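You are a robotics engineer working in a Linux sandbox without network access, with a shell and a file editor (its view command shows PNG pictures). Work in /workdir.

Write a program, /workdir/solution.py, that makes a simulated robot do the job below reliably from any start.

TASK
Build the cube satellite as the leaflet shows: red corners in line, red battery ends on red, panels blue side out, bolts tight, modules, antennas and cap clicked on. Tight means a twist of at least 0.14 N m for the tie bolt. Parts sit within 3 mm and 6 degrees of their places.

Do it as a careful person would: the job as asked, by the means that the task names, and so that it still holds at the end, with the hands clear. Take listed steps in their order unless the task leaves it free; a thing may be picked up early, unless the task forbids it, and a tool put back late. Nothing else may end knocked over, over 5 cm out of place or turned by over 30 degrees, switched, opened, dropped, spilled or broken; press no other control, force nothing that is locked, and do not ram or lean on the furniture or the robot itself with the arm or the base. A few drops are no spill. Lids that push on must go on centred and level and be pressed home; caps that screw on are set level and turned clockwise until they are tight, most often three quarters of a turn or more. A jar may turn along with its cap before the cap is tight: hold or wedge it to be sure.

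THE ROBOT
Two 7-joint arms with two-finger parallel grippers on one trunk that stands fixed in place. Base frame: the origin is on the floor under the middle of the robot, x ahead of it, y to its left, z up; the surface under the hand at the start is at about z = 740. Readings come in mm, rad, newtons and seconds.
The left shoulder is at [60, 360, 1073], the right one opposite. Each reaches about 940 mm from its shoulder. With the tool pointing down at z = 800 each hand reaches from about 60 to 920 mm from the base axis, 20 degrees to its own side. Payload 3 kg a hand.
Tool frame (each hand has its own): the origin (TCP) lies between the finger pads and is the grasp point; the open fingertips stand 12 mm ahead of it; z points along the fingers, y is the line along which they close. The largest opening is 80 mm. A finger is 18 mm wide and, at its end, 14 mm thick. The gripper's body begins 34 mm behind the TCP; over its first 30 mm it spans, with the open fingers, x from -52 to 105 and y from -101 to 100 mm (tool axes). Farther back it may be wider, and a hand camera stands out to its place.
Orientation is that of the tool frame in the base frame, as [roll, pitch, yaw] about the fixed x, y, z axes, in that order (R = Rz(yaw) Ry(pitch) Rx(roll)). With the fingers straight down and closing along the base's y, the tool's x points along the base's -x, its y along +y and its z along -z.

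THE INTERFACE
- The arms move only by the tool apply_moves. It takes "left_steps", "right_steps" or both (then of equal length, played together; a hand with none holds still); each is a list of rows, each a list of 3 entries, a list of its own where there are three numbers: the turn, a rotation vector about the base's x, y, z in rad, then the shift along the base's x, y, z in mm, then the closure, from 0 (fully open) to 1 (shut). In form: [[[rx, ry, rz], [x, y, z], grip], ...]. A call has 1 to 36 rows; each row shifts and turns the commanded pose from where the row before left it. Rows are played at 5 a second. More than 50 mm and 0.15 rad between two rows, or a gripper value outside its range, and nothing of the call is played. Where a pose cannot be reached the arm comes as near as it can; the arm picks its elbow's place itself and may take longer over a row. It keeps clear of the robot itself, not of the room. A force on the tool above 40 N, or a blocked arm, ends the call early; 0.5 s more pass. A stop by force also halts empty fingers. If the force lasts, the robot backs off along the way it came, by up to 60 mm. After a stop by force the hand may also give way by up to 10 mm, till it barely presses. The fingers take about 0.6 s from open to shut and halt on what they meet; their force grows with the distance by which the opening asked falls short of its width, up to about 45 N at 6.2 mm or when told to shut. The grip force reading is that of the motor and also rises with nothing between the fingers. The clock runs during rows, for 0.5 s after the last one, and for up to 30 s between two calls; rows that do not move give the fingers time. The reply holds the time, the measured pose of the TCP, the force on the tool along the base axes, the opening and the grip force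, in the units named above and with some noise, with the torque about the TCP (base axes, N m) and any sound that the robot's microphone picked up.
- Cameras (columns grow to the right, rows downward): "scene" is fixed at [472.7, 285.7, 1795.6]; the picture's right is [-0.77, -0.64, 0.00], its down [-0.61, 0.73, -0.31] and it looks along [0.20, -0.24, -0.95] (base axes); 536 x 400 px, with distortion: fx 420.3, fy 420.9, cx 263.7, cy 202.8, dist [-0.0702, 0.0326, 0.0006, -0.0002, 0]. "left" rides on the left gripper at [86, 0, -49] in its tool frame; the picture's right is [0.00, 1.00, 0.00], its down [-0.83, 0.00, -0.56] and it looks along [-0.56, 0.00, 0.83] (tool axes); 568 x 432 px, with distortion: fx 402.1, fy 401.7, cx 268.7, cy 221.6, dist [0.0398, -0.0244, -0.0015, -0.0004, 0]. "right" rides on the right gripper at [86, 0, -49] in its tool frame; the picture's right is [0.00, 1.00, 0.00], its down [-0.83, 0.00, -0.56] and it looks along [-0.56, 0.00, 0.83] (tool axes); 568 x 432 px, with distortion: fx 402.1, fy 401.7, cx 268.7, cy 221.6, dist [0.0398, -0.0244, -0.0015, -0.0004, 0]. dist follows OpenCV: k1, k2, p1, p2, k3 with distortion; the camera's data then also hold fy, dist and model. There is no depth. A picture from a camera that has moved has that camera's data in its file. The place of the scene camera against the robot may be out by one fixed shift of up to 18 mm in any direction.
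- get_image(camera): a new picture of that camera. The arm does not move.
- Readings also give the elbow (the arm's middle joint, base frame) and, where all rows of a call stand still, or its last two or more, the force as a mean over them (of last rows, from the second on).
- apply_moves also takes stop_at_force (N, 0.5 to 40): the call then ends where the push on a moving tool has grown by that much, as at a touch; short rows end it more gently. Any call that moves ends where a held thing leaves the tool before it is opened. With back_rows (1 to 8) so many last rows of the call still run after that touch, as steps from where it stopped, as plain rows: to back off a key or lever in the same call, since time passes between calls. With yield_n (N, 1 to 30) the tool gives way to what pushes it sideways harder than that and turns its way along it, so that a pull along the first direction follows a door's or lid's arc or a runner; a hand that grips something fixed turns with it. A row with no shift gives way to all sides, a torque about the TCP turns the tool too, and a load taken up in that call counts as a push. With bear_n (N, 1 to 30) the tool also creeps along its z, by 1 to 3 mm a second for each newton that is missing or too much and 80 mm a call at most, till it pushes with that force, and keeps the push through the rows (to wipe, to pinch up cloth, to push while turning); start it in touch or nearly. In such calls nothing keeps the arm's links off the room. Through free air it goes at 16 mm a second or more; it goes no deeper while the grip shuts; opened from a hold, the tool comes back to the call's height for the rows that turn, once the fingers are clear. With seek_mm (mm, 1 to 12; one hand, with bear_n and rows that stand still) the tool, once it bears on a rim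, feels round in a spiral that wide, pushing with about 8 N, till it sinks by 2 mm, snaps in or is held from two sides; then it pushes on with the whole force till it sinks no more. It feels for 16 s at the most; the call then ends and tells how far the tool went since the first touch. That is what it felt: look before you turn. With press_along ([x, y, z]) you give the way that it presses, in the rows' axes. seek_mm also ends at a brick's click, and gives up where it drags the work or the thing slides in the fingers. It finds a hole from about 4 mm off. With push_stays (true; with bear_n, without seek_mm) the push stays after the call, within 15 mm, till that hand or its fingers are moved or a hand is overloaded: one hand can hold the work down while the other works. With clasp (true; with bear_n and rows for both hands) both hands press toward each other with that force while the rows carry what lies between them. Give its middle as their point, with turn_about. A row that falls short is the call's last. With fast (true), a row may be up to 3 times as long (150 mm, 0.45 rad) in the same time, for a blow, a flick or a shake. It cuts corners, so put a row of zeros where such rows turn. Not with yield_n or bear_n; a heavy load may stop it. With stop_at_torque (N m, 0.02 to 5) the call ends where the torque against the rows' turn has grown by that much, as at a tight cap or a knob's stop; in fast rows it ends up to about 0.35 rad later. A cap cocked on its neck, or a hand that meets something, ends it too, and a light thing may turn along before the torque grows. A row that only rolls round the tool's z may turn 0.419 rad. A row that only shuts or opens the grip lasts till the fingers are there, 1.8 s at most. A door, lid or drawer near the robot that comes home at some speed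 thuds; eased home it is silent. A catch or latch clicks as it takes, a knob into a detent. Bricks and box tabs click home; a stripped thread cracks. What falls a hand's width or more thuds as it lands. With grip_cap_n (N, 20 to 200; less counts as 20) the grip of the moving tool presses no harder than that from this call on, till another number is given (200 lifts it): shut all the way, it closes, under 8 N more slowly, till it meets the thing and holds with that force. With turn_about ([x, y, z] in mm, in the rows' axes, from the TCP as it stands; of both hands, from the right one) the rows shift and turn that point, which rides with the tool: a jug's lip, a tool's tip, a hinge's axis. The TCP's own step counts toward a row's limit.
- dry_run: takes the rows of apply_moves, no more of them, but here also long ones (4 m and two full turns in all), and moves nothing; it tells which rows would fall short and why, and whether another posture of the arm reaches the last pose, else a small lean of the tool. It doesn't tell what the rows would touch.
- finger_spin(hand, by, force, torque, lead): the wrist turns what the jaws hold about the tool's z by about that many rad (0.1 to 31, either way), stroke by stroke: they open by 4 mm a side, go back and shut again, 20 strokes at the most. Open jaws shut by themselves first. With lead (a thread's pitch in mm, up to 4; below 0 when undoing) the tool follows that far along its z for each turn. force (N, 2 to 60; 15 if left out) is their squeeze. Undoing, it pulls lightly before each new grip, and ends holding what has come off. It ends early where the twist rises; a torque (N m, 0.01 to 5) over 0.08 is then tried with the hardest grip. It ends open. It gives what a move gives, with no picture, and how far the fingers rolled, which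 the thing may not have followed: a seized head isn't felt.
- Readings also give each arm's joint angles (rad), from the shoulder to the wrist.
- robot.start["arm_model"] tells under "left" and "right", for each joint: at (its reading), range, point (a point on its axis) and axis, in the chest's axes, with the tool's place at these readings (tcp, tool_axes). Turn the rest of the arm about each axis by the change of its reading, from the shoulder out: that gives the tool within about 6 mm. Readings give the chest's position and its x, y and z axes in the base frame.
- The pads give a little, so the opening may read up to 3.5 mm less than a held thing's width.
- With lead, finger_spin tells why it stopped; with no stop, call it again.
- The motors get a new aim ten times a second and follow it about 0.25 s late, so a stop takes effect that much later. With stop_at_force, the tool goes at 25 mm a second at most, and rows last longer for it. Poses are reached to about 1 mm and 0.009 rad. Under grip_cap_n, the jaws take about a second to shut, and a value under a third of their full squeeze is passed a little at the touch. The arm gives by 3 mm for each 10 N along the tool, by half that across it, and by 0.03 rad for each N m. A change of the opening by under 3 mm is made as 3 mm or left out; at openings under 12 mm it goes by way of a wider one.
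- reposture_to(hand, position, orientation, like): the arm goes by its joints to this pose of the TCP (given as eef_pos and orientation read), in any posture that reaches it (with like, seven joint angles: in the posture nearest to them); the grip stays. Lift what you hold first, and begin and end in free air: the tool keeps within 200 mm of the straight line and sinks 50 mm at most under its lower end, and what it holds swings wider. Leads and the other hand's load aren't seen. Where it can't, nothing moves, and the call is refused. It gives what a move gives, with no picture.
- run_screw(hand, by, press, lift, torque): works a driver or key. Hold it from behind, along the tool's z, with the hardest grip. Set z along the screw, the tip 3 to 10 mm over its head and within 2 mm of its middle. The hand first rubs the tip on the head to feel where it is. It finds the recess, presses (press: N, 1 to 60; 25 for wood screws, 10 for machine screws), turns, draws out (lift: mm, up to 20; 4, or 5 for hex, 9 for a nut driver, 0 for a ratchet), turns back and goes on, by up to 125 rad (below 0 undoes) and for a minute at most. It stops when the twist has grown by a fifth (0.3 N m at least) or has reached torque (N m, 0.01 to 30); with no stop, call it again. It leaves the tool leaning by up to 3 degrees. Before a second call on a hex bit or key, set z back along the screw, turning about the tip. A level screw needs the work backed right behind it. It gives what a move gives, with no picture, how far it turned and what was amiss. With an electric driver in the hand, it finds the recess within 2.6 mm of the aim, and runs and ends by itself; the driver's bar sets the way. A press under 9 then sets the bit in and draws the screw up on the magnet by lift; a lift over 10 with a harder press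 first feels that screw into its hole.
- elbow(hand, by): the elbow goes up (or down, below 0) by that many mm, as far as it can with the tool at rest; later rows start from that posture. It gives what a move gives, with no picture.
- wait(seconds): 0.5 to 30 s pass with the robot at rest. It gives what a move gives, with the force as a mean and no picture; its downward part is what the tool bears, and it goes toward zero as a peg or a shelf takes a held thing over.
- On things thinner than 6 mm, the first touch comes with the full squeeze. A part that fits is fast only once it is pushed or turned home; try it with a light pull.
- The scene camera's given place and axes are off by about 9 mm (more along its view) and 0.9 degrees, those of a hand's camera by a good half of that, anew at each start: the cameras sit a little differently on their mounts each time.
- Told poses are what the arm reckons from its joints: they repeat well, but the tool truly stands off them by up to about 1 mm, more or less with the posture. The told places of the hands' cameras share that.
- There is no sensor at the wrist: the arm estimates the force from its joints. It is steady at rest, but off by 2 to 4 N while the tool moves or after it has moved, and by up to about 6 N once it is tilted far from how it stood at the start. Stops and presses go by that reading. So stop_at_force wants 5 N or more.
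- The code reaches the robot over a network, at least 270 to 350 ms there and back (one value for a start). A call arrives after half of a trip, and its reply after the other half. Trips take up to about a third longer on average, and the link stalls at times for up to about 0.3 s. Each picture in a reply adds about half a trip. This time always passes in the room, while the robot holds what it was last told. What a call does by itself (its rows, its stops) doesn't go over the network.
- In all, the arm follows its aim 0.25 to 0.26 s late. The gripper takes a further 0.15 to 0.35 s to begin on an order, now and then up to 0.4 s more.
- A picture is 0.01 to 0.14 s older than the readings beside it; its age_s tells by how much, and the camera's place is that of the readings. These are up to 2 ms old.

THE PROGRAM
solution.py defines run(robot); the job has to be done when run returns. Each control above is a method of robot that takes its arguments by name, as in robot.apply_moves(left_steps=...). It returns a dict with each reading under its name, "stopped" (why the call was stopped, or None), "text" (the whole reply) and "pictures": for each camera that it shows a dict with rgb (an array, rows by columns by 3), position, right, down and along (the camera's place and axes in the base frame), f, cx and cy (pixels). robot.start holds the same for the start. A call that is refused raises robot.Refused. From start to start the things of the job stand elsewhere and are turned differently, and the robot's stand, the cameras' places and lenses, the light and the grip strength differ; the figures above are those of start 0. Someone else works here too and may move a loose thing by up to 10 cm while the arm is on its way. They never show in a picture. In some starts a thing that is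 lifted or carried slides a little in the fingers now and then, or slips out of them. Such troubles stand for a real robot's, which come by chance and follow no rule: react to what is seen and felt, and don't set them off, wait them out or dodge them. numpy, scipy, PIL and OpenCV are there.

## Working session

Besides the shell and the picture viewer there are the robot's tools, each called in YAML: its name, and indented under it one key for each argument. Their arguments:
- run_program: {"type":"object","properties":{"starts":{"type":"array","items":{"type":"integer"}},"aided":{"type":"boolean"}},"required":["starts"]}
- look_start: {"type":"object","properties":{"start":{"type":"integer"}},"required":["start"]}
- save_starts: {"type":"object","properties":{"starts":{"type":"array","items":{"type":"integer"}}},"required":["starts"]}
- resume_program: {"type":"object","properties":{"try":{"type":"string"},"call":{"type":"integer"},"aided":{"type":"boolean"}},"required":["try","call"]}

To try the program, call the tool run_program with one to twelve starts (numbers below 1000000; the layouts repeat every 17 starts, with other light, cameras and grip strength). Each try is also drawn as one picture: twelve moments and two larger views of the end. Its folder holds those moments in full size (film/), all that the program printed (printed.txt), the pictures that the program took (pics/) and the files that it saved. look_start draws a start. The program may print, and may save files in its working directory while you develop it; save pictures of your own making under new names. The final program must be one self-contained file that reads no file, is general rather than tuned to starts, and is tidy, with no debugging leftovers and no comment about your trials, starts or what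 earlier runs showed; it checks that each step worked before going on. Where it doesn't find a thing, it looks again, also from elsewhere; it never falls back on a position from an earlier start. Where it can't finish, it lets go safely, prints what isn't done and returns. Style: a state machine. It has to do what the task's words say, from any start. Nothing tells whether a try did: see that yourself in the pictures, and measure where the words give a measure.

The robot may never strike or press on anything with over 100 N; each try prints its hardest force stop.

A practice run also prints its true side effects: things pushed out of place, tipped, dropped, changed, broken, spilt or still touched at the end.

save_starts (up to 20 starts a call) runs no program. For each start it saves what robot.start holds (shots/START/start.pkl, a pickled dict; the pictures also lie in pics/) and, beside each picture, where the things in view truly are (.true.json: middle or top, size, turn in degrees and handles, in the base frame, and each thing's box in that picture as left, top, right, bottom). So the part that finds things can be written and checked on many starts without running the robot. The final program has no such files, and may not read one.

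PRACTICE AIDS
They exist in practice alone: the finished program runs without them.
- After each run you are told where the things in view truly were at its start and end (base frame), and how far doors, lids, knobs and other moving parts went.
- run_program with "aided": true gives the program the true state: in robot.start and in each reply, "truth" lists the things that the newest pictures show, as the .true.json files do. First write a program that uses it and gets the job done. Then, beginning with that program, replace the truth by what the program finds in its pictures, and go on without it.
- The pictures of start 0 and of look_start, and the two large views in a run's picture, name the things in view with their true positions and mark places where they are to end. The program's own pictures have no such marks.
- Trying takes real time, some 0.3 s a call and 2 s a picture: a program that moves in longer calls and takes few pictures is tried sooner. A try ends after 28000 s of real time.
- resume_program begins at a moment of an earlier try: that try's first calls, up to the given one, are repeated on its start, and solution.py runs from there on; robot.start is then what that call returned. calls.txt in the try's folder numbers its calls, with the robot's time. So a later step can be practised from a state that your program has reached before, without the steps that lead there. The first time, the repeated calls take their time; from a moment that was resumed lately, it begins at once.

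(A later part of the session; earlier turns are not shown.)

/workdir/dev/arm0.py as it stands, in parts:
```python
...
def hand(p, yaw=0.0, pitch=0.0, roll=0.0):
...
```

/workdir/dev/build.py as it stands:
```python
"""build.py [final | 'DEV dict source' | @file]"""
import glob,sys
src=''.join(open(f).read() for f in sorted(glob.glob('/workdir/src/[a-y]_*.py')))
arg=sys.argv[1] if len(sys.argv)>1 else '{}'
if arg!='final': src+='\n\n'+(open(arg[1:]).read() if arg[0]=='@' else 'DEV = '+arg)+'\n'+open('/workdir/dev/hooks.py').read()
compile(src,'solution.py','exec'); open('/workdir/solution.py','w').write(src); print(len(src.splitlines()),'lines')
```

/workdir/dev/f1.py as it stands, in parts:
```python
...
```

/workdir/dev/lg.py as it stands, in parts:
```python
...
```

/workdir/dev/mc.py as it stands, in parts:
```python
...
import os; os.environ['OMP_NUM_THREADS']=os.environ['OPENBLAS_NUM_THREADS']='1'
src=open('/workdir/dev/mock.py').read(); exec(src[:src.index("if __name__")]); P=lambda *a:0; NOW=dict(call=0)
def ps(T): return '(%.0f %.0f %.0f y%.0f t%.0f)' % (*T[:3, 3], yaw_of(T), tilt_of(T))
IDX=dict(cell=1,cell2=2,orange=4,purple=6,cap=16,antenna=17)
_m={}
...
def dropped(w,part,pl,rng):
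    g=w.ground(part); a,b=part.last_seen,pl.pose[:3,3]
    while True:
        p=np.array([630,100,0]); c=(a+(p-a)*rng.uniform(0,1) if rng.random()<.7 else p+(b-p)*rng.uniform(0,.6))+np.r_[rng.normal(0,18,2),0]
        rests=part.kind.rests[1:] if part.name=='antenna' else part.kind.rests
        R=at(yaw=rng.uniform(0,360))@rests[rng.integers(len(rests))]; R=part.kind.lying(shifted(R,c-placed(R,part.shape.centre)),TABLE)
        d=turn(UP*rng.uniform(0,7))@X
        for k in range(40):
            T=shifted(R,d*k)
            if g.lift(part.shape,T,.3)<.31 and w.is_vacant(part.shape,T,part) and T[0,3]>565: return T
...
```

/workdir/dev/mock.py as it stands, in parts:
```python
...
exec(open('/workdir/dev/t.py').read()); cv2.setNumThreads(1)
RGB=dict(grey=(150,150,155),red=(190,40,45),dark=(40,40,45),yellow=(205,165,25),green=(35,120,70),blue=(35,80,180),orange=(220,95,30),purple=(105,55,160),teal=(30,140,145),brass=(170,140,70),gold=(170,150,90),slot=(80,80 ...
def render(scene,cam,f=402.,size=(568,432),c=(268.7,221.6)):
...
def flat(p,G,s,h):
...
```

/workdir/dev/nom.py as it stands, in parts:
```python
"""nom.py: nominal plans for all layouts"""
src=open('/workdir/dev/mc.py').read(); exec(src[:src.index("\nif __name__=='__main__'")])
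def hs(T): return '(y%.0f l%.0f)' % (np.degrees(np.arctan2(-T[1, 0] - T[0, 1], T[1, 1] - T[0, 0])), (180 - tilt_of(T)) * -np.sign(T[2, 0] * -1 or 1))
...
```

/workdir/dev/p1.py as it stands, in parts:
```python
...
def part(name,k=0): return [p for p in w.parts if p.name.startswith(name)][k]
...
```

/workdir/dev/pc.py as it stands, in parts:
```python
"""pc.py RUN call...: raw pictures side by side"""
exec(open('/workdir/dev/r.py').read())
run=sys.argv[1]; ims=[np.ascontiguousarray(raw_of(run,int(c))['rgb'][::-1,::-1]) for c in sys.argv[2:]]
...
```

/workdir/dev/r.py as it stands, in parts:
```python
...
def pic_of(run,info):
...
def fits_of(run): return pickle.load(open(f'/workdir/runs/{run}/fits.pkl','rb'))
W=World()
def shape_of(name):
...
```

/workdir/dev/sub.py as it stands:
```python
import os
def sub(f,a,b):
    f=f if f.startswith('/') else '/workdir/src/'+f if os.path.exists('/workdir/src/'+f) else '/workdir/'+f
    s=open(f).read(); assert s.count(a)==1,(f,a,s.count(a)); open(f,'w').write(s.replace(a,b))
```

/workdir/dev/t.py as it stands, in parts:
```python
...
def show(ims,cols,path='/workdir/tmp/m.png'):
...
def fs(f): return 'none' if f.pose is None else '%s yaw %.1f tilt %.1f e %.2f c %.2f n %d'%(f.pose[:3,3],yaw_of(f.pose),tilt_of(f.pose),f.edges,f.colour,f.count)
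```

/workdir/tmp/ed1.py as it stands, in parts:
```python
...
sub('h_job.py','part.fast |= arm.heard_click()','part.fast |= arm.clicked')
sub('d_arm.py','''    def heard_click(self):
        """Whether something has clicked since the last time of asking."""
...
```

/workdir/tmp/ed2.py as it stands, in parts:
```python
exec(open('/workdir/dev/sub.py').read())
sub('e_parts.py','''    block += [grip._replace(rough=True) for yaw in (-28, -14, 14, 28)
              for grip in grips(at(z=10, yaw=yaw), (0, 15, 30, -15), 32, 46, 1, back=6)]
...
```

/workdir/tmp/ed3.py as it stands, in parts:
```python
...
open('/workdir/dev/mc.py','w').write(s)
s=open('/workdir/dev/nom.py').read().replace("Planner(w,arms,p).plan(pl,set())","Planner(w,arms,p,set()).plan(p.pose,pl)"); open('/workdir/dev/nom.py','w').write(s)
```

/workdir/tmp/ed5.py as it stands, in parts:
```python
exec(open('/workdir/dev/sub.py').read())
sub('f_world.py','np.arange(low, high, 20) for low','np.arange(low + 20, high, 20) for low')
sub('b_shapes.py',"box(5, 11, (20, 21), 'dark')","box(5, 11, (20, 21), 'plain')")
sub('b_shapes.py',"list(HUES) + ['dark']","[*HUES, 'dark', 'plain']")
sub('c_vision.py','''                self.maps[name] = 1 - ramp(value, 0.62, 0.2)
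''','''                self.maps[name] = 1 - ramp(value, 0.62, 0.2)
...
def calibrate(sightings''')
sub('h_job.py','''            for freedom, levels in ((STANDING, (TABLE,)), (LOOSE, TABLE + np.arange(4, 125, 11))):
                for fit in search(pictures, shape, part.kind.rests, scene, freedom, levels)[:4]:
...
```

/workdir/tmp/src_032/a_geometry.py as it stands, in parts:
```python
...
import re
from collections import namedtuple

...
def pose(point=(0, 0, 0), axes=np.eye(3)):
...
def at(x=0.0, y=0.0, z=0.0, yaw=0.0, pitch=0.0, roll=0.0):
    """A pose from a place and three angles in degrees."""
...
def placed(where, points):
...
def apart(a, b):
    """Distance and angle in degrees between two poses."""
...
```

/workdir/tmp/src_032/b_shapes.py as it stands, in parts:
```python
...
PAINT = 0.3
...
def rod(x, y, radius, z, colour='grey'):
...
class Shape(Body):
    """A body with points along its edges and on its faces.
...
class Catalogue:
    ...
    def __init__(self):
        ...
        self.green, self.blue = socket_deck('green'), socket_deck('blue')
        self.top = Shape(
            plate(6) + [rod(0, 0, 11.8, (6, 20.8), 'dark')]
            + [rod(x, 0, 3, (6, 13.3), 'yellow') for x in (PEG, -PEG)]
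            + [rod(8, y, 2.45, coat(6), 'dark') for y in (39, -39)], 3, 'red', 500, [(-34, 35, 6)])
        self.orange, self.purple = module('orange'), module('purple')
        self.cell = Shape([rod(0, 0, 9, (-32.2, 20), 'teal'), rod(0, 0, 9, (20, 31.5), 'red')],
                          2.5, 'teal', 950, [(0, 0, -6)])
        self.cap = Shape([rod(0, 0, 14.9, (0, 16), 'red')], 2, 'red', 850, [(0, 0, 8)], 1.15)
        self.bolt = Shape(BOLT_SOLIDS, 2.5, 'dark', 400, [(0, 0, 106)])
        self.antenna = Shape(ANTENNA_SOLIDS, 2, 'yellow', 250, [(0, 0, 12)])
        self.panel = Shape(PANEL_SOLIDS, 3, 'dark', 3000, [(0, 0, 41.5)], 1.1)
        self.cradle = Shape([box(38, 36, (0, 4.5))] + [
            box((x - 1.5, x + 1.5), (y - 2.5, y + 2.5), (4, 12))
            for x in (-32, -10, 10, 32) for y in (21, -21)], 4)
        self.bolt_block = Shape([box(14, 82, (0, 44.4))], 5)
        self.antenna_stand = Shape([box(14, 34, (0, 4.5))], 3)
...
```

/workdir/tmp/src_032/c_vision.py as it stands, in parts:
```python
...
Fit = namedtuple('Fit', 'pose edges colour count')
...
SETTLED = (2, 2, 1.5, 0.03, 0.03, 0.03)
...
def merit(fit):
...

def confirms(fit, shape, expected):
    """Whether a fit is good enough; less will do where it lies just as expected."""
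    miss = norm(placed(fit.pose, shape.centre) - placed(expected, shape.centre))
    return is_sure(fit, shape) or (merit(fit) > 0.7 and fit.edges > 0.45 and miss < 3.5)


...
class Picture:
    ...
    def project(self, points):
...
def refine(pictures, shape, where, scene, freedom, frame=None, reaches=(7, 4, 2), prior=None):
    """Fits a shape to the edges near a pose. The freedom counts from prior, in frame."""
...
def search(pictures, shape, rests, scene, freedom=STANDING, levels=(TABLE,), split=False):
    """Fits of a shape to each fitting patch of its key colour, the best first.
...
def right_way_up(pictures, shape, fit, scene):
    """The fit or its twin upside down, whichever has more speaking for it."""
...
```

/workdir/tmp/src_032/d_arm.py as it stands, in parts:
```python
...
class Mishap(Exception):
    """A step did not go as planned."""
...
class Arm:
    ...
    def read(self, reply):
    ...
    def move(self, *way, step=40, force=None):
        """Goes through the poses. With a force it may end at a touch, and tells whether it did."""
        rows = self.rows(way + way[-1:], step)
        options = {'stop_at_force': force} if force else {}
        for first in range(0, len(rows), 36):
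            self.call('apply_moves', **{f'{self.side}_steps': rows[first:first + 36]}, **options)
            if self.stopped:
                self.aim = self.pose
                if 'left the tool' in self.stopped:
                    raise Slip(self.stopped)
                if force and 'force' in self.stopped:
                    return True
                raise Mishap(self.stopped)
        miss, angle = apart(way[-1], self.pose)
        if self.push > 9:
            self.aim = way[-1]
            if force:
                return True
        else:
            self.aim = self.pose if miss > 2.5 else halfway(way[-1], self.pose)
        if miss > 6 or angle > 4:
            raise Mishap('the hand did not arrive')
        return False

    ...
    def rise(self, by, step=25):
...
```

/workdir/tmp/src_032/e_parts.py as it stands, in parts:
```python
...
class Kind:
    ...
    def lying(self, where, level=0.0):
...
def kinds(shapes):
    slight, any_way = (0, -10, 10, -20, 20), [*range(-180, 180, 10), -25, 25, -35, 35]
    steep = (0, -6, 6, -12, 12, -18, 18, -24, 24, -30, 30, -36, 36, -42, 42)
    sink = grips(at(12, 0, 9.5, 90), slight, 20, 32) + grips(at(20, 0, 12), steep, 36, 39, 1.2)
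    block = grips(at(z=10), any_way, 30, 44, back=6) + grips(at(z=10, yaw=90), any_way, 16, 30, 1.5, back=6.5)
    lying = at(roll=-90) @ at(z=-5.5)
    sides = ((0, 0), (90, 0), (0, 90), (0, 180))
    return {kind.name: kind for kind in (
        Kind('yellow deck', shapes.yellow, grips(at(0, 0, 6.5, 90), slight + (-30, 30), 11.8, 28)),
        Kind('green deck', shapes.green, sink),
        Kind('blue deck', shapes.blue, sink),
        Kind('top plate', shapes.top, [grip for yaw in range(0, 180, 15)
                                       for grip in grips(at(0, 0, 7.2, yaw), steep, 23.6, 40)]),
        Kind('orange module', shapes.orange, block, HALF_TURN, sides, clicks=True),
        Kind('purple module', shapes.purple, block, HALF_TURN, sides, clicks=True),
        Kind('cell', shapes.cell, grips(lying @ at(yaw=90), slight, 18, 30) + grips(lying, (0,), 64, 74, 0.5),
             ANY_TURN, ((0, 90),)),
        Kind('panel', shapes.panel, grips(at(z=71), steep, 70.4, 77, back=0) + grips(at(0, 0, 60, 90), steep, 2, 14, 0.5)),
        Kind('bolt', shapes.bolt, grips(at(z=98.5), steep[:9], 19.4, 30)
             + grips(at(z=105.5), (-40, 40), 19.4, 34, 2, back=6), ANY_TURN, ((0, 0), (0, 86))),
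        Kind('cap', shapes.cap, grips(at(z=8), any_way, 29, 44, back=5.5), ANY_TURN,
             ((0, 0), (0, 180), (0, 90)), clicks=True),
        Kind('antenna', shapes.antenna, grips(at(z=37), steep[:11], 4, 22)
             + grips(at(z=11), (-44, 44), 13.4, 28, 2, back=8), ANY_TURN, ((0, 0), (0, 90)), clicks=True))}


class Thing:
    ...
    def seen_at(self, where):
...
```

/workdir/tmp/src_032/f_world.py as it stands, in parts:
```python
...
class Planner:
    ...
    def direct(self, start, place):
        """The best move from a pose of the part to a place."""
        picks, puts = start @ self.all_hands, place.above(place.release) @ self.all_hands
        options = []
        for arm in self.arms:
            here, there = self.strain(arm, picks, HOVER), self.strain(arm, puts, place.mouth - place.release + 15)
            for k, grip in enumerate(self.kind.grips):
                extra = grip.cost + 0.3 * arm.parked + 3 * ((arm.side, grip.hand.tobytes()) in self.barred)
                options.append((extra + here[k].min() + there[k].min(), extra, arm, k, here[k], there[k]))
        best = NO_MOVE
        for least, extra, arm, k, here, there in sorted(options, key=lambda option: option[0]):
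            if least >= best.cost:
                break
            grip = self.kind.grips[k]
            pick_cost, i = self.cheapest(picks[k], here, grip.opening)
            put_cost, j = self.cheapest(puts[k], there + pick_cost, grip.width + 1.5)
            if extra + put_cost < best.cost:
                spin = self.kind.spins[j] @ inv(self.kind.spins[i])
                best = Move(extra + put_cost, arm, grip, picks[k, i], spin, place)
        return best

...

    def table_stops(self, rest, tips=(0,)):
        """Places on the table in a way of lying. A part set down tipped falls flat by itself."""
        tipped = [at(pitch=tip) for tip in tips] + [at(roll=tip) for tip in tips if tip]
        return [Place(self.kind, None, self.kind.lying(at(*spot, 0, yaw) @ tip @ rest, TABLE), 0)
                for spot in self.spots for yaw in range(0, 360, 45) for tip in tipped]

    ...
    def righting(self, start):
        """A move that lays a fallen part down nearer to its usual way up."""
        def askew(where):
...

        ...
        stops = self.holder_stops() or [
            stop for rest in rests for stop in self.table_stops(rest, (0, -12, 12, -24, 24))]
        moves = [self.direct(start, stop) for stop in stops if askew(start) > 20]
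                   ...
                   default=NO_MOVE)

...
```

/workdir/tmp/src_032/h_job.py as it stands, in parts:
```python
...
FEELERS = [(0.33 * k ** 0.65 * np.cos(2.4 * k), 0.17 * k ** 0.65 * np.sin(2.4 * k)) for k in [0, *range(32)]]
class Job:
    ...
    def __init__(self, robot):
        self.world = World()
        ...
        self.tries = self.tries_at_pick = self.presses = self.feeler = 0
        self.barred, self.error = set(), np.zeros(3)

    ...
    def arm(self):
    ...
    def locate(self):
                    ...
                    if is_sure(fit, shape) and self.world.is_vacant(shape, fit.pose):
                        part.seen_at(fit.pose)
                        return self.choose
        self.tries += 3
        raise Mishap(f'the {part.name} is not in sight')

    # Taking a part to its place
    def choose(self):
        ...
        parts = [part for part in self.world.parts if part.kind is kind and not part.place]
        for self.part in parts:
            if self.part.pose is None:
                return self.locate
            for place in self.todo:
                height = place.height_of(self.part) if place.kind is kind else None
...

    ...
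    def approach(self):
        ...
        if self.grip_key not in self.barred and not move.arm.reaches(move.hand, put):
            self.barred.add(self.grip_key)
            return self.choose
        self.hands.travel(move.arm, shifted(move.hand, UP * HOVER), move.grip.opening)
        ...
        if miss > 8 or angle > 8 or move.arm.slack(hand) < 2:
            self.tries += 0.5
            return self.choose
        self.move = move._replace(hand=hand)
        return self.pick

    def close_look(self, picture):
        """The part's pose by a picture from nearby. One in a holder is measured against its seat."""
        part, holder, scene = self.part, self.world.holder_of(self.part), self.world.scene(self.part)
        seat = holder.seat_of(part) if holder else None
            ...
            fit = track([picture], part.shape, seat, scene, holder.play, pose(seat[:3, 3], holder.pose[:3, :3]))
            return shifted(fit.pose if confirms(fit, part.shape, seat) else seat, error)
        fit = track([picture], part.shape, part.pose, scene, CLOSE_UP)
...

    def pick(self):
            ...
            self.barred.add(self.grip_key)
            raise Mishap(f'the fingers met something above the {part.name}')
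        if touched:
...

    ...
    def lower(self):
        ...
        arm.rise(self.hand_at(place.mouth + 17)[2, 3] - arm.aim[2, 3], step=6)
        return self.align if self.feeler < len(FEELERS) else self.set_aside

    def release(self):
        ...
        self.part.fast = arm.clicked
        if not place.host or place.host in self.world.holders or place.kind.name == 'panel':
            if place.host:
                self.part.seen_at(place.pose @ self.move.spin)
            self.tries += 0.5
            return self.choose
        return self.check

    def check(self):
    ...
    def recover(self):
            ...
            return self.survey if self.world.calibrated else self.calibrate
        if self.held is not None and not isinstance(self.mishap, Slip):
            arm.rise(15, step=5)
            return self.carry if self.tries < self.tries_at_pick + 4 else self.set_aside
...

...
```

View /workdir/tmp/m.png

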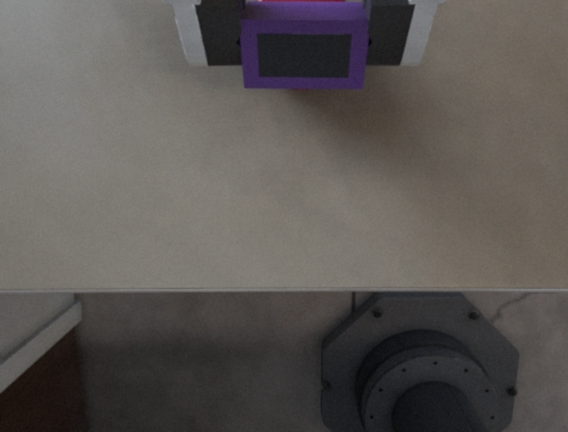

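```bash
cd /workdir && for s in 14 15 16 19 20 22 24 25 26 27 29 35; do echo "== $s"; awk '/^LOWER.*module/{f=1; next} /^[A-Z]/{if(f&&/^(PRESS|ACCEPT)/)printf "%s ", $1; if(!/^(RELEASE|CHECK|CHOOSE|PRESS)/)f=0} f&&/ f27 /{printf "push[%s%s] ", (/snap/?"snap":"-"), (/passed its limit/?",40N":"")} f&&/lowered/{printf "%s:%s ", $2, $4}' runs/032_start$s/out.txt; echo; done | paste - - | cut -c1-220; python3 dev/lg.py 032_start27 474 22 -v | cut -c1-150
```

```text
== 14	push[-] in:1.3 PRESS push[snap] ACCEPT in:0.9 BLOCKED:4.4 BLOCKED:19.7 push[snap] in:0.2 ACCEPT 
== 15	BLOCKED:4.7 BLOCKED:22.8 push[snap] in:0.1 ACCEPT in:0.3 in:1.2 push[snap] in:0.4 ACCEPT 
== 16	in:1.2 in:0.7 push[snap] in:0.0 ACCEPT push[-] in:0.7 PRESS push[snap] ACCEPT 
== 19	BLOCKED:4.8 push[snap] in:0.2 ACCEPT in:-0.4 push[snap] in:0.4 ACCEPT 
== 20	BLOCKED:4.5 BLOCKED:22.3 push[snap] in:-0.0 ACCEPT in:0.6 push[-] in:1.1 PRESS push[snap] ACCEPT 
== 22	in:1.3 BLOCKED:4.5 push[snap] in:0.4 ACCEPT in:1.2 in:1.1 push[-] in:1.1 PRESS push[snap] ACCEPT 
== 24	in:0.5 in:0.8 push[snap] in:0.5 ACCEPT in:0.7 in:0.8 push[snap] in:0.1 ACCEPT 
== 25	in:0.4 in:0.5 BLOCKED:5.4 BLOCKED:22.3 push[snap] in:0.5 ACCEPT 
== 26	in:0.9 in:0.6 push[snap] in:0.1 ACCEPT in:0.9 in:0.8 push[snap] in:0.4 ACCEPT 
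== 27	push[-,40N] in:1.6 PRESS push[snap] ACCEPT 
== 29	in:0.2 BLOCKED:4.6 BLOCKED:22.6 BLOCKED:4.8 push[snap] in:0.1 ACCEPT in:0.5 in:0.3 BLOCKED:4.6 push[snap] in:0.1 ACCEPT 
== 35	in:0.9 push[-] in:2.7 PRESS push[snap] ACCEPT BLOCKED:4.8 BLOCKED:22.2 push[snap] in:0.2 ACCEPT 
 truth [744.0, 99.0, 818.0] -90.0 0 mine [743.7 99.6 818.3]
475 LOWER t408 tries 0.5 orange module
 #203 r n4 (739.6 99.5 821.1 y0 l-25) gap 29.1 gf 38 F [1, 0, 0]
 #204 r n6 f6 (740.3 100.6 816.8 y0 l-25) gap 29.1 gf 38 F [-1, -1, 1] TOUCH row 6
 #205 r n11 f27 (739.8 100.1 814.1 y0 l-25) gap 29.1 gf 38 F [1, -1, 1] stopped in row 9 (right hand): the force on the tool passed its limit at 40 N 
 lowered in h 1.6
480 RELEASE t416 tries 0.5 orange module
 #206 r n3 (740.2 101.0 814.3 y0 l-25) gap 32.2 gf 0 F [0, -1, 0] 
 #207 r n4 (740.2 100.0 828.9 y0 l-25) gap 32.2 gf 0 F [1, 0, 0] 
 #208 r n3 (740.3 100.3 858.6 y0 l-25) gap 32.2 gf 0 F [1, 0, 0] 
484 CHECK t420 tries 0.5 orange module
 #209 look r (740.3 100.3 858.6 y0 l-25)
 [175] track None (770.0 100.9 762.1 y-0.0 t0.0) e0.61 c0.78 n717 d[0.3 1. 0.1]
 [180] track orange module (743.4 100.2 795.1 y0.2 t0.4) e0.99 c1.00 n96 d[-0.6 0. -0.8]
 rests (743.4 100.2 795.1 y0.2 t0.4) vs seat [-0.3 0.2 1.6] 0.4 fast False
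 truth [745.0, 101.0, 805.0] -90.0 0 mine [743.4 100.2 805.6]
 snap 209
491 CHOOSE t420 tries 1 orange module
492 PRESS t420 tries 1 orange module
 #210 r n6 (746.7 100.3 849.0 y15 l-14) gap 0.0 gf 27 F [0, -1, 0] 
 #211 r n4 (745.9 101.8 834.5 y15 l-14) gap 0.0 gf 28 F [1, -1, -1] 
 #212 r n14 f27 (746.9 100.6 828.5 y15 l-14) gap 0.0 gf 28 F [-1, -1, 2] q [ 0.8 1.2 -0.3 1. 0.3 0.8 0.3] heard: snap TOUCH row 13
```

```bash
cd /workdir && n=$(grep -n "MISHAP Mishap the purple module is not in sight" runs/032_start25/out.txt | head -1 | cut -d: -f1); m=$(head -$n runs/032_start25/out.txt | grep -n "FORCED DROP" | tail -1 | cut -d: -f1); python3 dev/lg.py 032_start25 $((m-1)) 12 -v | sed -E 's/ q \[[^]]*\]//' | cut -c1-150; echo; grep -h "FORCED DROP" -A2 runs/032_start19/out.txt | tail -3 | cut -c1-100;  for s in 14 20 22; do grep -B3 -A1 "purple module is not where" runs/032_start$s/out.txt | grep -E "truth|track" | cut -c1-140; done; grep -h -E "^  plan (cell|orange|purple|cap|antenna)" runs/032*/out.txt | grep RELAY | sed -E 's/^  plan ([a-z]+)[^(]*\([^)]* (t[0-9]+)\.[0-9]\) .* w ([0-9.]+) .* to \([^)]* (t[0-9]+)\.[0-9]\).*/\1 \2 w\3 \4/' | sort | uniq -c
```

```text
 FORCED DROP f0.55 up80 lean38
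 #270 l n17 (622.3 -32.2 889.9 y152 l-28) gap 42.3 gf 0 F [-1, -1, -1] heard: thud, thud
 #271 l n3 (622.4 -32.1 889.8 y152 l-28) gap 42.3 gf 0 F [0, 0, -1] heard: thud
621 RECOVER t568 tries 1 purple module
 #272 l n4 (622.3 -31.9 914.9 y152 l-28) gap 0.0 gf 27 F [0, 0, -1]
 snap 272
624 CHOOSE t570 tries 1 purple module
625 LOCATE t570 tries 1 purple module
 #273 l n26 (605.4 -17.9 922.7 y-35 l12) gap 79.8 gf 0 F [0, 1, -1]
 #274 look l (605.4 -17.9 922.7 y-35 l12)
 #275 l n12 (601.7 -36.7 922.7 y30 l12) gap 79.8 gf 0 F [0, 1, 1]
 #276 look l (601.7 -36.7 922.7 y30 l12)

  FORCED DROP f0.93 up80 lean0
      #504 r n25 (685.8 76.6 860.7 y2 l-20) gap 41.1 gf 0 F [2, -1, -1] q [ 1.   0.8 -0.4  1.5  0.2 
      #505 r n3 (685.7 76.8 860.7 y2 l-20) gap 41.1 gf 0 F [2, -1, -1] heard: thud
    [202] track purple module (570.2 -114.5 748.0 y-114.8 t89.9) e0.24 c0.50 n127 d[-12.9   0.3  -0.1] 0.1s
  truth [566.0, -150.0, 748.0] -64.0 90 mine [ 574.1 -120.2  748. ]
    [187] track purple module (675.2 33.2 748.0 y116.6 t90.0) e0.23 c0.50 n127 d[-3.2  9.1 -0. ] 0.2s
  truth [629.0, 91.0, 748.0] -91.0 90 mine [667.9  23.6 748. ]
    [210] track purple module (617.8 355.3 740.0 y-179.7 t0.1) e0.00 c0.50 n127 d[0. 0. 0.] 0.1s
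  truth [601.0, 434.0, 750.0] 90.0 0 mine [617.8 355.3 750.5]
      1 cap t0 w29 t0
     16 cap t179 w29 t114
      2 cap t180 w29 t114
      1 cap t90 w29 t24
     16 cell t90 w64 t90
      1 cell t91 w64 t90
      1 orange t0 w30 t0
      1 orange t180 w16 t114
      1 orange t90 w16 t24
      1 orange t90 w21 t90
      4 orange t90 w30 t24
      2 orange t90 w30 t90
      1 purple t0 w30 t0
      1 purple t0 w34 t0
      1 purple t87 w30 t24
      1 purple t89 w25 t90
      2 purple t89 w30 t24
      2 purple t89 w30 t90
      1 purple t90 w21 t90
     10 purple t90 w30 t24
      1 purple t90 w30 t90
```

```bash
cd /workdir && for s in 22 35; do echo == $s; n=$(grep -n "^PICK.* cap" runs/032_start$s/out.txt | head -1 | cut -d: -f1); tail -n +$n runs/032_start$s/out.txt | grep -E "FORCED|search cap|plan cap|rests|truth|SET_ASIDE" | awk '!/truth/||p~/rests/{print} {p=$0}' | head -17 | sed -E 's/ [0-9.]+s$//; s/vs seat.*//' | cut -c1-170; done
```

```text
== 22
  FORCED DROP f0.62 up80 lean38
    [450] search cap (552.0 38.5 754.9 y91.1 t90.0) e0.92 c1.00 n196
  rests (552.0 38.5 754.9 y91.1 t90.0) 
  plan cap (552.0 38.5 754.9 y91.1 t90.0) left cost 3.1 w 29 pick (563.1 38.7 763.4 y-179 l-20) put (620.6 375.4 759.6 y-0 l46) to (617.3 375.4 746.1 y0.0 t24.0) RELAY
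    [455] search cap (620.5 374.1 740.0 y22.0 t0.0) e1.00 c0.97 n206
  rests (620.5 374.1 740.0 y22.0 t0.0) 
  plan cap (620.5 374.1 740.0 y22.0 t0.0) left cost 0.0 w 29 pick (620.5 374.1 757.0 y7 l-0) put (770.3 100.5 873.0 y0 l-0) to (770.3 100.5 856.0 y0.0 t0.0) FINAL
SET_ASIDE t1421 cpu102 rt3199 tries 1.5 cap
    [472] search cap (617.2 255.4 740.1 y4.5 t0.1) e0.93 c0.96 n204
    [472] search cap (747.4 138.2 754.8 y-59.6 t89.9) e0.94 c0.80 n16
  rests (617.0 255.4 757.2 y4.5 t179.9) 
  plan cap (617.0 255.4 757.2 y4.5 t179.9) left cost 2.8 w 29 pick (613.9 255.2 757.6 y4 l-20) put (610.4 255.4 763.1 y-0 l46) to (611.3 255.4 760.1 y-90.0 t114.0) RELAY
    [477] search cap (590.8 254.9 756.0 y-173.5 t179.9) e0.99 c0.97 n199
    [477] search cap (749.5 139.2 755.0 y-51.5 t90.1) e0.94 c0.50 n16
  rests (590.8 254.9 756.0 y-173.5 t179.9) 
  plan cap (590.8 254.9 756.0 y-173.5 t179.9) left cost 2.8 w 29 pick (587.7 254.5 756.5 y7 l-20) put (610.4 255.4 763.1 y-0 l46) to (611.3 255.4 760.1 y-90.0 t114.0) REL
    [482] search cap (590.0 260.2 740.0 y-58.2 t0.1) e0.99 c0.97 n201
== 35
  FORCED DROP f0.74 up40 lean38
    [424] search cap (576.3 50.9 756.0 y11.8 t179.9) e0.97 c0.99 n198
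    [424] search cap (738.4 141.4 755.0 y-160.5 t90.1) e1.00 c0.50 n19
  rests (576.3 50.9 756.0 y11.8 t179.9) 
  plan cap (576.3 50.9 756.0 y11.8 t179.9) right cost 3.0 w 29 pick (573.3 51.1 756.5 y-3 l-20) put (633.3 281.8 763.1 y-135 l46) to (632.7 281.2 760.1 y135.0 t114.0) REL
    [429] search cap (655.3 302.0 740.0 y31.4 t0.0) e0.94 c0.97 n228
    [429] search cap (738.9 141.2 756.1 y164.7 t179.9) e0.48 c0.37 n29
  rests (655.3 302.0 740.0 y31.4 t0.0) 
  plan cap (655.3 302.0 740.0 y31.4 t0.0) left cost 0.0 w 29 pick (655.3 302.0 757.0 y1 l0) put (769.8 101.2 873.0 y0 l-0) to (769.8 101.2 856.0 y0.1 t0.0) FINAL
SET_ASIDE t1248 cpu85 rt2762 tries 1.5 cap
    [446] search cap (628.6 277.1 740.1 y-91.7 t0.1) e0.96 c0.96 n205
    [446] search cap (728.6 131.5 754.9 y162.6 t90.0) e0.95 c0.55 n19
  rests (628.5 277.0 756.4 y-91.7 t179.6) 
  plan cap (628.5 277.0 756.4 y-91.7 t179.6) left cost 2.8 w 29 pick (625.4 277.1 756.8 y-2 l-20) put (621.5 276.9 763.1 y-0 l46) to (622.3 276.9 760.1 y-90.0 t114.0) REL
    [451] search cap (595.0 271.2 740.0 y-77.4 t0.1) e0.96 c0.96 n199
    [451] search cap (736.6 145.0 754.9 y-9.1 t90.1) e1.00 c1.00 n6
  rests (595.0 271.2 740.0 y-77.4 t0.1) 
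```

```bash
cd /workdir && cat > tmp/q.py <<'EOF'
exec(open('/workdir/dev/r.py').read())
ims=[]
def crop(run,i,ks=(0,1,2)):
    f=fits_of(run)[i]; T=f['fits'][0][0]
    for k in ks:
        p=pic_of(run,f['pics'][k]); uv=p.project(placed(T,(0,0,8)))[0]
        im=cv2.getRectSubPix(np.uint8(np.clip(p.rgb*170,0,255)),(80,80),tuple(map(float,uv))); im=np.ascontiguousarray(cv2.resize(im,(200,200),interpolation=cv2.INTER_CUBIC)[::-1,::-1]); cv2.putText(im,'%s %d'%(run[9:],i),(3,12),0,.45,(255,255,0)); ims.append(im)
crop('032_start22',450); crop('032_start22',455,(0,1)); crop('032_start22',477,(0,)); crop('032_start35',424,(0,1)); crop('032_start35',429,(0,))
for run in ('032_start14','032_start16','032_start24'):
    F=fits_of(run); i=[i for i,f in enumerate(F) if f['shape']=='cap' and f['f']=='search' and f['fits'] and merit(Fit(*f['fits'][0]))>1.15][0]; crop(run,i,(0,))
show(ims,6)
EOF
python3 tmp/q.py
```

```text
(no output)
```

View /workdir/tmp/m.png

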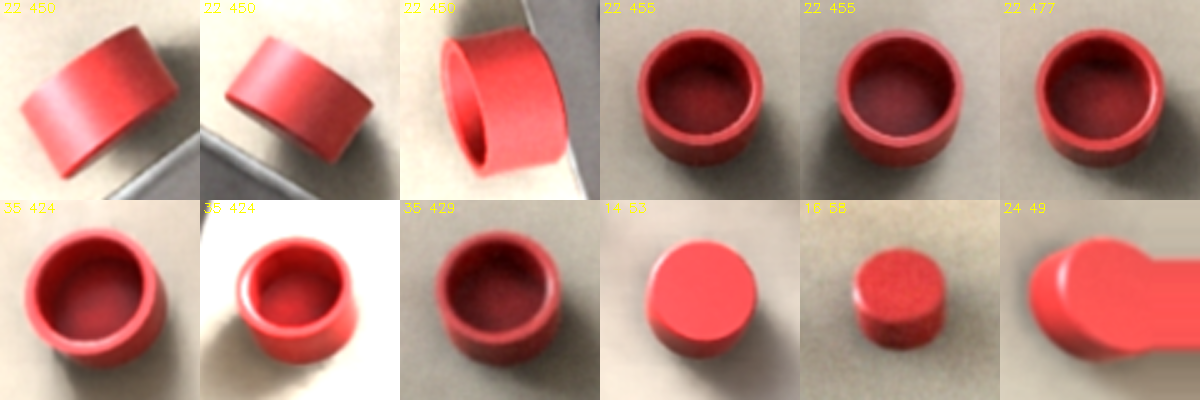

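```bash
cd /workdir && ls runs | sed 's/_start.*//' | uniq | tr '\n' ' '; echo; ls runs/020* | head -12; grep -il "flat\|lying" runs/0[0-2]*/solution.py runs/0[0-2]*/printed.txt dev/*.py 2>/dev/null | head -20
```

```text
002 003 004 005 006 007 008 009 010 011 012 013 014 015 016 017 018 019 020 021 022 023 024 025 026 027 028 029 030 031 032 
calls.txt
film
film.png
out.txt
pics
printed.txt
solution.py
runs/008_start0/solution.py
runs/009_start0/solution.py
runs/010_start0/solution.py
runs/011_start0/solution.py
runs/012_start0/solution.py
runs/012_start1/solution.py
runs/012_start2/solution.py
runs/012_start3/solution.py
runs/012_start4/solution.py
runs/012_start5/solution.py
runs/013_start0/solution.py
runs/013_start1/solution.py
runs/013_start2/solution.py
runs/013_start3/solution.py
runs/013_start4/solution.py
runs/013_start5/solution.py
runs/013_start6/solution.py
runs/013_start7/solution.py
runs/014_start0/solution.py
runs/014_start1/solution.py
```

```bash
cd /workdir && grep -il "panel" runs/00*/out.txt runs/01*/out.txt runs/00*/printed.txt 2>/dev/null | tr '\n' ' '; echo; grep -n -i "panel" dev/e[1-5].py dev/x[1-9].py dev/p1.py dev/f1.py 2>/dev/null | cut -c1-140 | head -20; for r in 004 005 006 007 008 009 010 011; do echo "$r: $(tail -c 300 runs/${r}_start0/printed.txt | tr '\n' ' ' | cut -c1-200)"; done
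```

```text
runs/006_start0/out.txt runs/014_start0/out.txt runs/014_start1/out.txt runs/014_start2/out.txt runs/014_start4/out.txt runs/017_start3/out.txt runs/018_start3/out.txt 
dev/e2.py:26:    for nm,t,d0 in [('cell',(630,-70,755),200),('mod',(660,-190,755),200),('ant',(730,-290,765),220),('bolt',(730,-116,830),200
dev/x6.py:3:def panel(R, c, lean, D, tag):
dev/x6.py:7:    R.over(shifted(Pn @ G, UP * 40), 930, gap=80); S(R, 'above'); snap(R, 'above panel', 'panel')
dev/x6.py:10:    R.go(shifted(R.T, UP * 60), step=15); S(R, 'lift'); snap(R, 'held ' + tag, 'panel')
dev/x6.py:11:    R.over(shifted(D @ G, UP * 92), 935); S(R, 'over'); snap(R, 'over slot ' + tag, 'panel')
dev/x6.py:12:    t = find(R.reply if things(R.reply) else R.robot.get_image(camera='right'), 'panel', R.p)
dev/x6.py:17:        if off == 0: snap(R, 'blocked', 'panel')
dev/x6.py:19:    snap(R, 'entered', 'panel')
dev/x6.py:20:    R.go(shifted(T, UP * 28), step=4, stop_at_force=7); S(R, 'down'); snap(R, 'down', 'panel')
dev/x6.py:21:    R.jaws(80); R.go(shifted(R.T, UP * 60)); S(R, 'up'); snap(R, 'left', 'panel', 'deck')
dev/x6.py:30:    if panel(R, (868, -124, 785.5), 20, JIG @ flat(-46.4, 0, 41.5), 'near'):
dev/x6.py:31:        panel(R, (870, -216, 785.5), 30, JIG @ flat(0, -46.4, 41.5, 90), 'right')
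dev/x7.py:3:def panel(R, c, lean, D, tag):
dev/x7.py:7:    R.over(shifted(Pn @ G, UP * 40), 930, gap=80); S(R, 'above'); snap(R, 'above panel', 'panel')
dev/x7.py:10:    R.go(shifted(R.T, UP * 60), step=15); S(R, 'lift'); snap(R, 'held ' + tag, 'panel')
dev/x7.py:11:    R.over(shifted(D @ G, UP * 92), 935); S(R, 'over'); snap(R, 'over slot ' + tag, 'panel')
dev/x7.py:12:    t = find(R.reply if things(R.reply) else R.robot.get_image(camera='right'), 'panel', R.p)
dev/x7.py:17:        if off == 0: snap(R, 'blocked', 'panel')
dev/x7.py:19:    snap(R, 'entered', 'panel')
dev/x7.py:20:    R.go(shifted(T, UP * 28), step=4, stop_at_force=7); S(R, 'down'); snap(R, 'down', 'panel')
004: ^^^^   File "solution.py", line 45, in snap     r = robot.get_image(camera=A.name); A.read(r)                                         ~~~~~~^^^   File "solution.py", line 17, in read     s.p = np.arra
005: ] s [ 1.5  0.  10. ] [0. 0. 0.] -> [ 1.4 -1.4  8.6] [ 0.0006  0.002  -0.0016] s [1.5 0.  0. ] [0. 0. 0.] -> [ 1.1 -0.7 -0.9] [ 0.0006 -0.     -0.0016] s [ 1.8  0.  10. ] [0. 0. 0.] -> [ 2.1 -0.6  8.6]
006: 
007: 
008: 
009: 
010: 
011: 
```

```bash
cd /workdir && cat > tmp/ed6.py <<'EOF'
exec(open('/workdir/dev/sub.py').read())
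sub('d_arm.py','''        miss, angle = apart(way[-1], self.pose)
        if self.push > 9:
''','''        miss, angle = apart(way[-1], self.pose)
        if self.push > 9 or force and miss > 2.5 and 'out of reach' not in self.text:
''')
sub('e_parts.py','for yaw in range(0, 180, 15)\n                                       for grip','for yaw in range(-60, 61, 15)\n                                       for grip')
sub('b_shapes.py',"Shape([rod(0, 0, 14.9, (0, 16), 'red')], 2, 'red', 850, [(0, 0, 8)], 1.15)","Shape([rod(0, 0, 14.9, (0, 16), 'red'), rod(0, 0, 12.4, (-0.02, PAINT), 'hollow')],\n                         2, 'red', 850, [(0, 0, 8)], 1.15)")
sub('dev/mock.py',"plain=(60,60,65),","plain=(60,60,65),hollow=(110,25,30),")
sub('f_world.py','''        """Places on the table in a way of lying. A part set down tipped falls flat by itself."""
        tipped = [at(pitch=tip) for tip in tips] + [at(roll=tip) for tip in tips if tip]
''','''        """Places on the table in a way of lying. A part set down tipped, but well short of its balance, falls flat."""
        def middle(pitch, roll):
            return placed(self.kind.lying(at(pitch=pitch, roll=roll) @ rest), self.kind.shape.centre)[2]

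        tipped = [at()] + [at(pitch=pitch, roll=roll) for tip in tips for pitch, roll in ((tip, 0), (0, tip))
                           if middle(1.4 * pitch, 1.4 * roll) > middle(1.3 * pitch, 1.3 * roll)]
''')
sub('f_world.py','tips=(0,)','tips=()')
sub('f_world.py','(0, -12, 12, -24, 24))]','(-12, 12, -24, 24))]')
sub('f_world.py',"3 * ((arm.side, grip.hand.tobytes()) in self.barred)","3 * self.barred[arm.side, grip.hand.tobytes()]")
sub('h_job.py','self.barred, self.error = set(), np.zeros(3)','self.barred, self.error = Counter(), np.zeros(3)')
sub('h_job.py','''            self.barred.add(self.grip_key)
            return self.choose''','''            self.barred[self.grip_key] += 1
            return self.choose''')
sub('h_job.py','''            self.barred.add(self.grip_key)
            raise Mishap(f'the fingers met''','''            raise Mishap(f'the fingers met''')
sub('h_job.py','''        if self.held is not None and not isinstance(self.mishap, Slip):
            arm.rise(15, step=5)''','''        if self.move.grip and self.part.pose is not None and self.move.arm is arm:
            self.barred[self.grip_key] += 1
        if self.held is not None and not isinstance(self.mishap, Slip):
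            arm.rise(15, step=5)''')
sub('h_job.py','''        if not place.host or place.host in self.world.holders or place.kind.name == 'panel':
            if place.host:
                self.part.seen_at(place.pose @ self.move.spin)
            self.tries += 0.5
            return self.choose
        return self.check
''','''        self.tries += 0.5
        if not place.host:
            return self.locate
        if place.host in self.world.holders or place.kind.name == 'panel':
            self.part.seen_at(place.pose @ self.move.spin)
            return self.choose
        return self.check
''')
sub('h_job.py','''        part.seen_at(fit.pose)
        self.tries += 0.5
        return self.choose

    def press''','''        part.seen_at(fit.pose)
        return self.choose

    def press''')
sub('h_job.py','''        for self.part in parts:
            if self.part.pose is None:
                return self.locate
            for place''','''        for self.part in self.world.parts:
            if self.part.pose is None and (self.part.kind is kind or self.part.last_seen is not None):
                return self.locate
        for self.part in parts:
            for place''')
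sub('h_job.py','''        return self.align if self.feeler < len(FEELERS) else self.set_aside
''','''        if self.feeler < len(FEELERS):
            return self.align
        self.tries += 2
        self.mishap = Mishap(f'the {self.part.name} does not go in')
        return self.set_aside
''')
sub('a_geometry.py','from collections import namedtuple','from collections import Counter, namedtuple')
for f in ('dev/mc.py','dev/nom.py'):
    s=open(f).read().replace('set()','Counter()').replace('antenna=17','antenna=17,antenna2=18,yellow=0,green=3,blue=5,top=11,bolt=12'); open(f,'w').write(s)
EOF
python3 tmp/ed6.py; cat > tmp/q.py <<'EOF'
exec(open('/workdir/dev/r.py').read())
cap=[p for p in W.parts if p.name=='cap'][0]
for run in ('032_start22','032_start35','032_start14','032_start15','032_start25'):
    F=fits_of(run); n=0
    for i,f in enumerate(F):
        if f['shape']=='cap' and f['f']=='search' and len(f['pics'])==3 and f['fits'] and merit(Fit(*f['fits'][0]))>1.15:
            pics=[pic_of(run,p) for p in f['pics']]; scene=[(shape_of(n),T) for n,T in f['scene']]
            g=[g for g in search(pics,cap.shape,cap.kind.rests,scene) if g.count>60][0]; h=right_way_up(pics,cap.shape,g,scene)
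            tw=refine(pics,cap.shape,h.pose@pose(cap.shape.centre)@at(roll=180)@pose(-cap.shape.centre),scene,SETTLED,reaches=(4,2))
            print(run,i,fs(h),h.pose[:3,2].round(1),'| twin e%.2f c%.2f n%d'%tw[1:], 'flipped' if h is not g else ''); n+=1
            if n==3: break
EOF
python3 tmp/q.py & (V=1 timeout 300 python3 dev/mc.py antenna 10 2>&1 | grep -v fail | cut -c1-150); wait
```

```text
032_start22 450 [568.04  38.87 754.5 ] yaw 91.1 tilt 90.1 e 0.88 c 1.00 n 235 [-1. -0. -0.] | twin e0.92 c1.00 n196 flipped
032_start22 455 [620.43 374.19 756.41] yaw -139.9 tilt 179.9 e 0.96 c 0.94 n 321 [ 0.  0. -1.] | twin e0.99 c0.97 n204 flipped
032_start22 472 [617.05 255.49 757.06] yaw 142.2 tilt 179.9 e 0.94 c 0.93 n 321 [-0.  0. -1.] | twin e1.00 c0.97 n202 flipped
032_start35 424 [576.53  50.98 756.15] yaw 141.8 tilt 179.4 e 0.89 c 0.99 n 315 [-0.  0. -1.] | twin e0.98 c0.99 n198 flipped
032_start35 429 [655.4  302.19 755.98] yaw 4.4 tilt 180.0 e 0.95 c 0.95 n 346 [-0. -0. -1.] | twin e0.94 c0.97 n229 
032_start35 446 [628.73 277.23 756.07] yaw 5.2 tilt 179.9 e 0.95 c 0.94 n 324 [-0.  0. -1.] | twin e0.95 c0.97 n206 
032_start15 418 [ 679.93 -307.56  754.02] yaw -64.9 tilt 90.3 e 0.66 c 1.00 n 205 [ 0.9  0.4 -0. ] | twin e0.67 c1.00 n168 flipped
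   False (679 -1 747 y-66 t90) [] 3s
   False (640 112 747 y-49 t90) [] 2s
   False (713 -125 747 y-119 t90) [] 2s
   False (714 -144 747 y-113 t90) [] 2s
   False (695 -139 747 y-171 t90) [] 2s
   False (672 54 747 y-154 t90) [] 2s
   False (680 48 747 y-44 t90) [] 2s
   False (705 -212 747 y108 t90) [] 1s
   False (675 14 747 y-134 t90) [] 2s
   False (679 97 747 y-18 t90) [] 2s
```

```bash
cd /workdir && python3 - <<'EOF'
exec(open('/workdir/dev/sub.py').read())
sub('e_parts.py','13.4, 28, 2, back=8)','13.4, 24, 2, back=9)')
sub('dev/mc.py',"rests=part.kind.rests[1:] if part.name=='antenna' else","rests=part.kind.rests[1:] if part.name in('antenna','bolt') else")
sub('dev/mc.py',"        rests=part.kind.rests[1:]","        if part.shape.radius>45: c=a+(b-a)*rng.uniform(.2,.8)+np.r_[rng.normal(0,20,2),0]\n        rests=part.kind.rests[1:]")
EOF
(for k in antenna antenna2 cap; do timeout 200 python3 dev/mc.py $k 17 2>&1 | cut -c1-110 | tail -5; done > tmp/a.txt) & for k in bolt yellow blue top; do timeout 140 python3 dev/mc.py $k 12 2>&1 | cut -c1-110 | tail -4; done; wait; cat tmp/a.txt
```

```text
  fail 8 (713 9 743 y71 t86) [766.  -9. 747.] [-0.   1.   0.1] []
  fail 9 (701 20 743 y76 t86) [755.   6. 747.] [-0.   1.   0.1] []
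  fail 10 (707 16 743 y65 t86) [757.  -8. 747.] [-0.   1.   0.1] []
bolt failed 11 of 12 time mean 0.3 max 0.3 steps [12]
yellow failed 0 of 12 time mean 0.1 max 0.1 steps [12]
  fail 7 (884 200 740 y51 t0) [884. 200. 756.] [0. 0. 1.] []
blue failed 1 of 12 time mean 0.1 max 0.3 steps [12]
top failed 0 of 12 time mean 0.0 max 0.1 steps [12]
  fail 11 (682 -45 747 y15 t90) [692. -82. 747.] [-0.  1.  0.] []
antenna failed 1 of 17 time mean 1.3 max 2.8 steps [ 2 15]
antenna2 failed 0 of 17 time mean 1.0 max 1.9 steps [ 1 16]
  fail 0 (701 -259 756 y-67 t180) [ 701. -259.  748.] [ 0.  0. -1.] []
  fail 4 (681 88 756 y-40 t180) [681.  88. 748.] [ 0.  0. -1.] []
```

```bash
cd /workdir && n=$(grep -n "fingers met something above the cell" runs/032_start24/out.txt | head -1 | cut -d: -f1); python3 dev/lg.py 032_start24 $((n-12)) 12 -v | sed -E 's/ q \[[^]]*\]//' | cut -c1-170; python3 dev/build.py '{}'; rm -rf tmp/src_033; cp -r src tmp/src_033; timeout 500 python3 dev/mock.py 5 0.1 5 "dict(save=False)" 2>&1 | tail -3 | cut -c1-600
```

```text
318 CHOOSE t279 tries 0 cell
 plan cell (650.8 -70.8 754.9 y0.5 t90.0) left cost 3.3 w 64 pick (650.8 -70.8 761.4 y1 l-0) put (608.8 -71.2 761.3 y1 l-0) to (608.8 -71.2 754.8 y0.5 t90.0) RELAY
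320 APPROACH t279 tries 0 cell
 #137 l n16 (651.9 -70.9 806.7 y1 l-0) gap 73.9 gf 0 F [0, -1, 1]
 #138 look l (651.9 -70.9 806.7 y1 l-0)
 [160] track cradle (630.3 -70.4 740.0 y0.5 t0.1) e0.47 c0.50 n128 d[0.4 0.6 0.1]
 [161] track cell (651.2 -66.5 754.9 y0.5 t90.0) e0.52 c0.95 n92 d[0.4 4.3 0. ]
 truth [652.0, -66.0, 755.0] -90.0 0 mine [651.2 -69.9 755. ]
326 PICK t285 tries 0 cell
 #139 l n2 (651.2 -70.6 798.7 y1 l-0) gap 73.9 gf 0 F [0, -2, 1]
 #140 l n9 f7 (651.3 -70.4 775.0 y1 l-0) gap 73.9 gf 0 F [0, -2, 0] TOUCH row 7
 !! MISHAP Mishap the fingers met something above the cell
2063 lines
The satellite is built.
t1184 rt74 blocked None | mishaps {'orange module:the orange module is not where it was': 1, 'blue deck:the blue deck is not where it was': 1}
5 5 undone [] ['moved blue deck', 'moved orange module']
```

```bash
cd /workdir && python3 - <<'EOF'
exec(open('/workdir/dev/sub.py').read())
sub('c_vision.py','def confirms(fit, shape, expected):','def confirms(fit, shape, expected, within=3.5):')
sub('c_vision.py','and miss < 3.5)','and miss < within)')
sub('h_job.py','confirms(fit, part.shape, seat) else seat, error)','confirms(fit, part.shape, seat, 7) else seat, error)')
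EOF
python3 dev/build.py '{}'; rm -rf tmp/src_033; cp -r src tmp/src_033
```

```text
2063 lines
```

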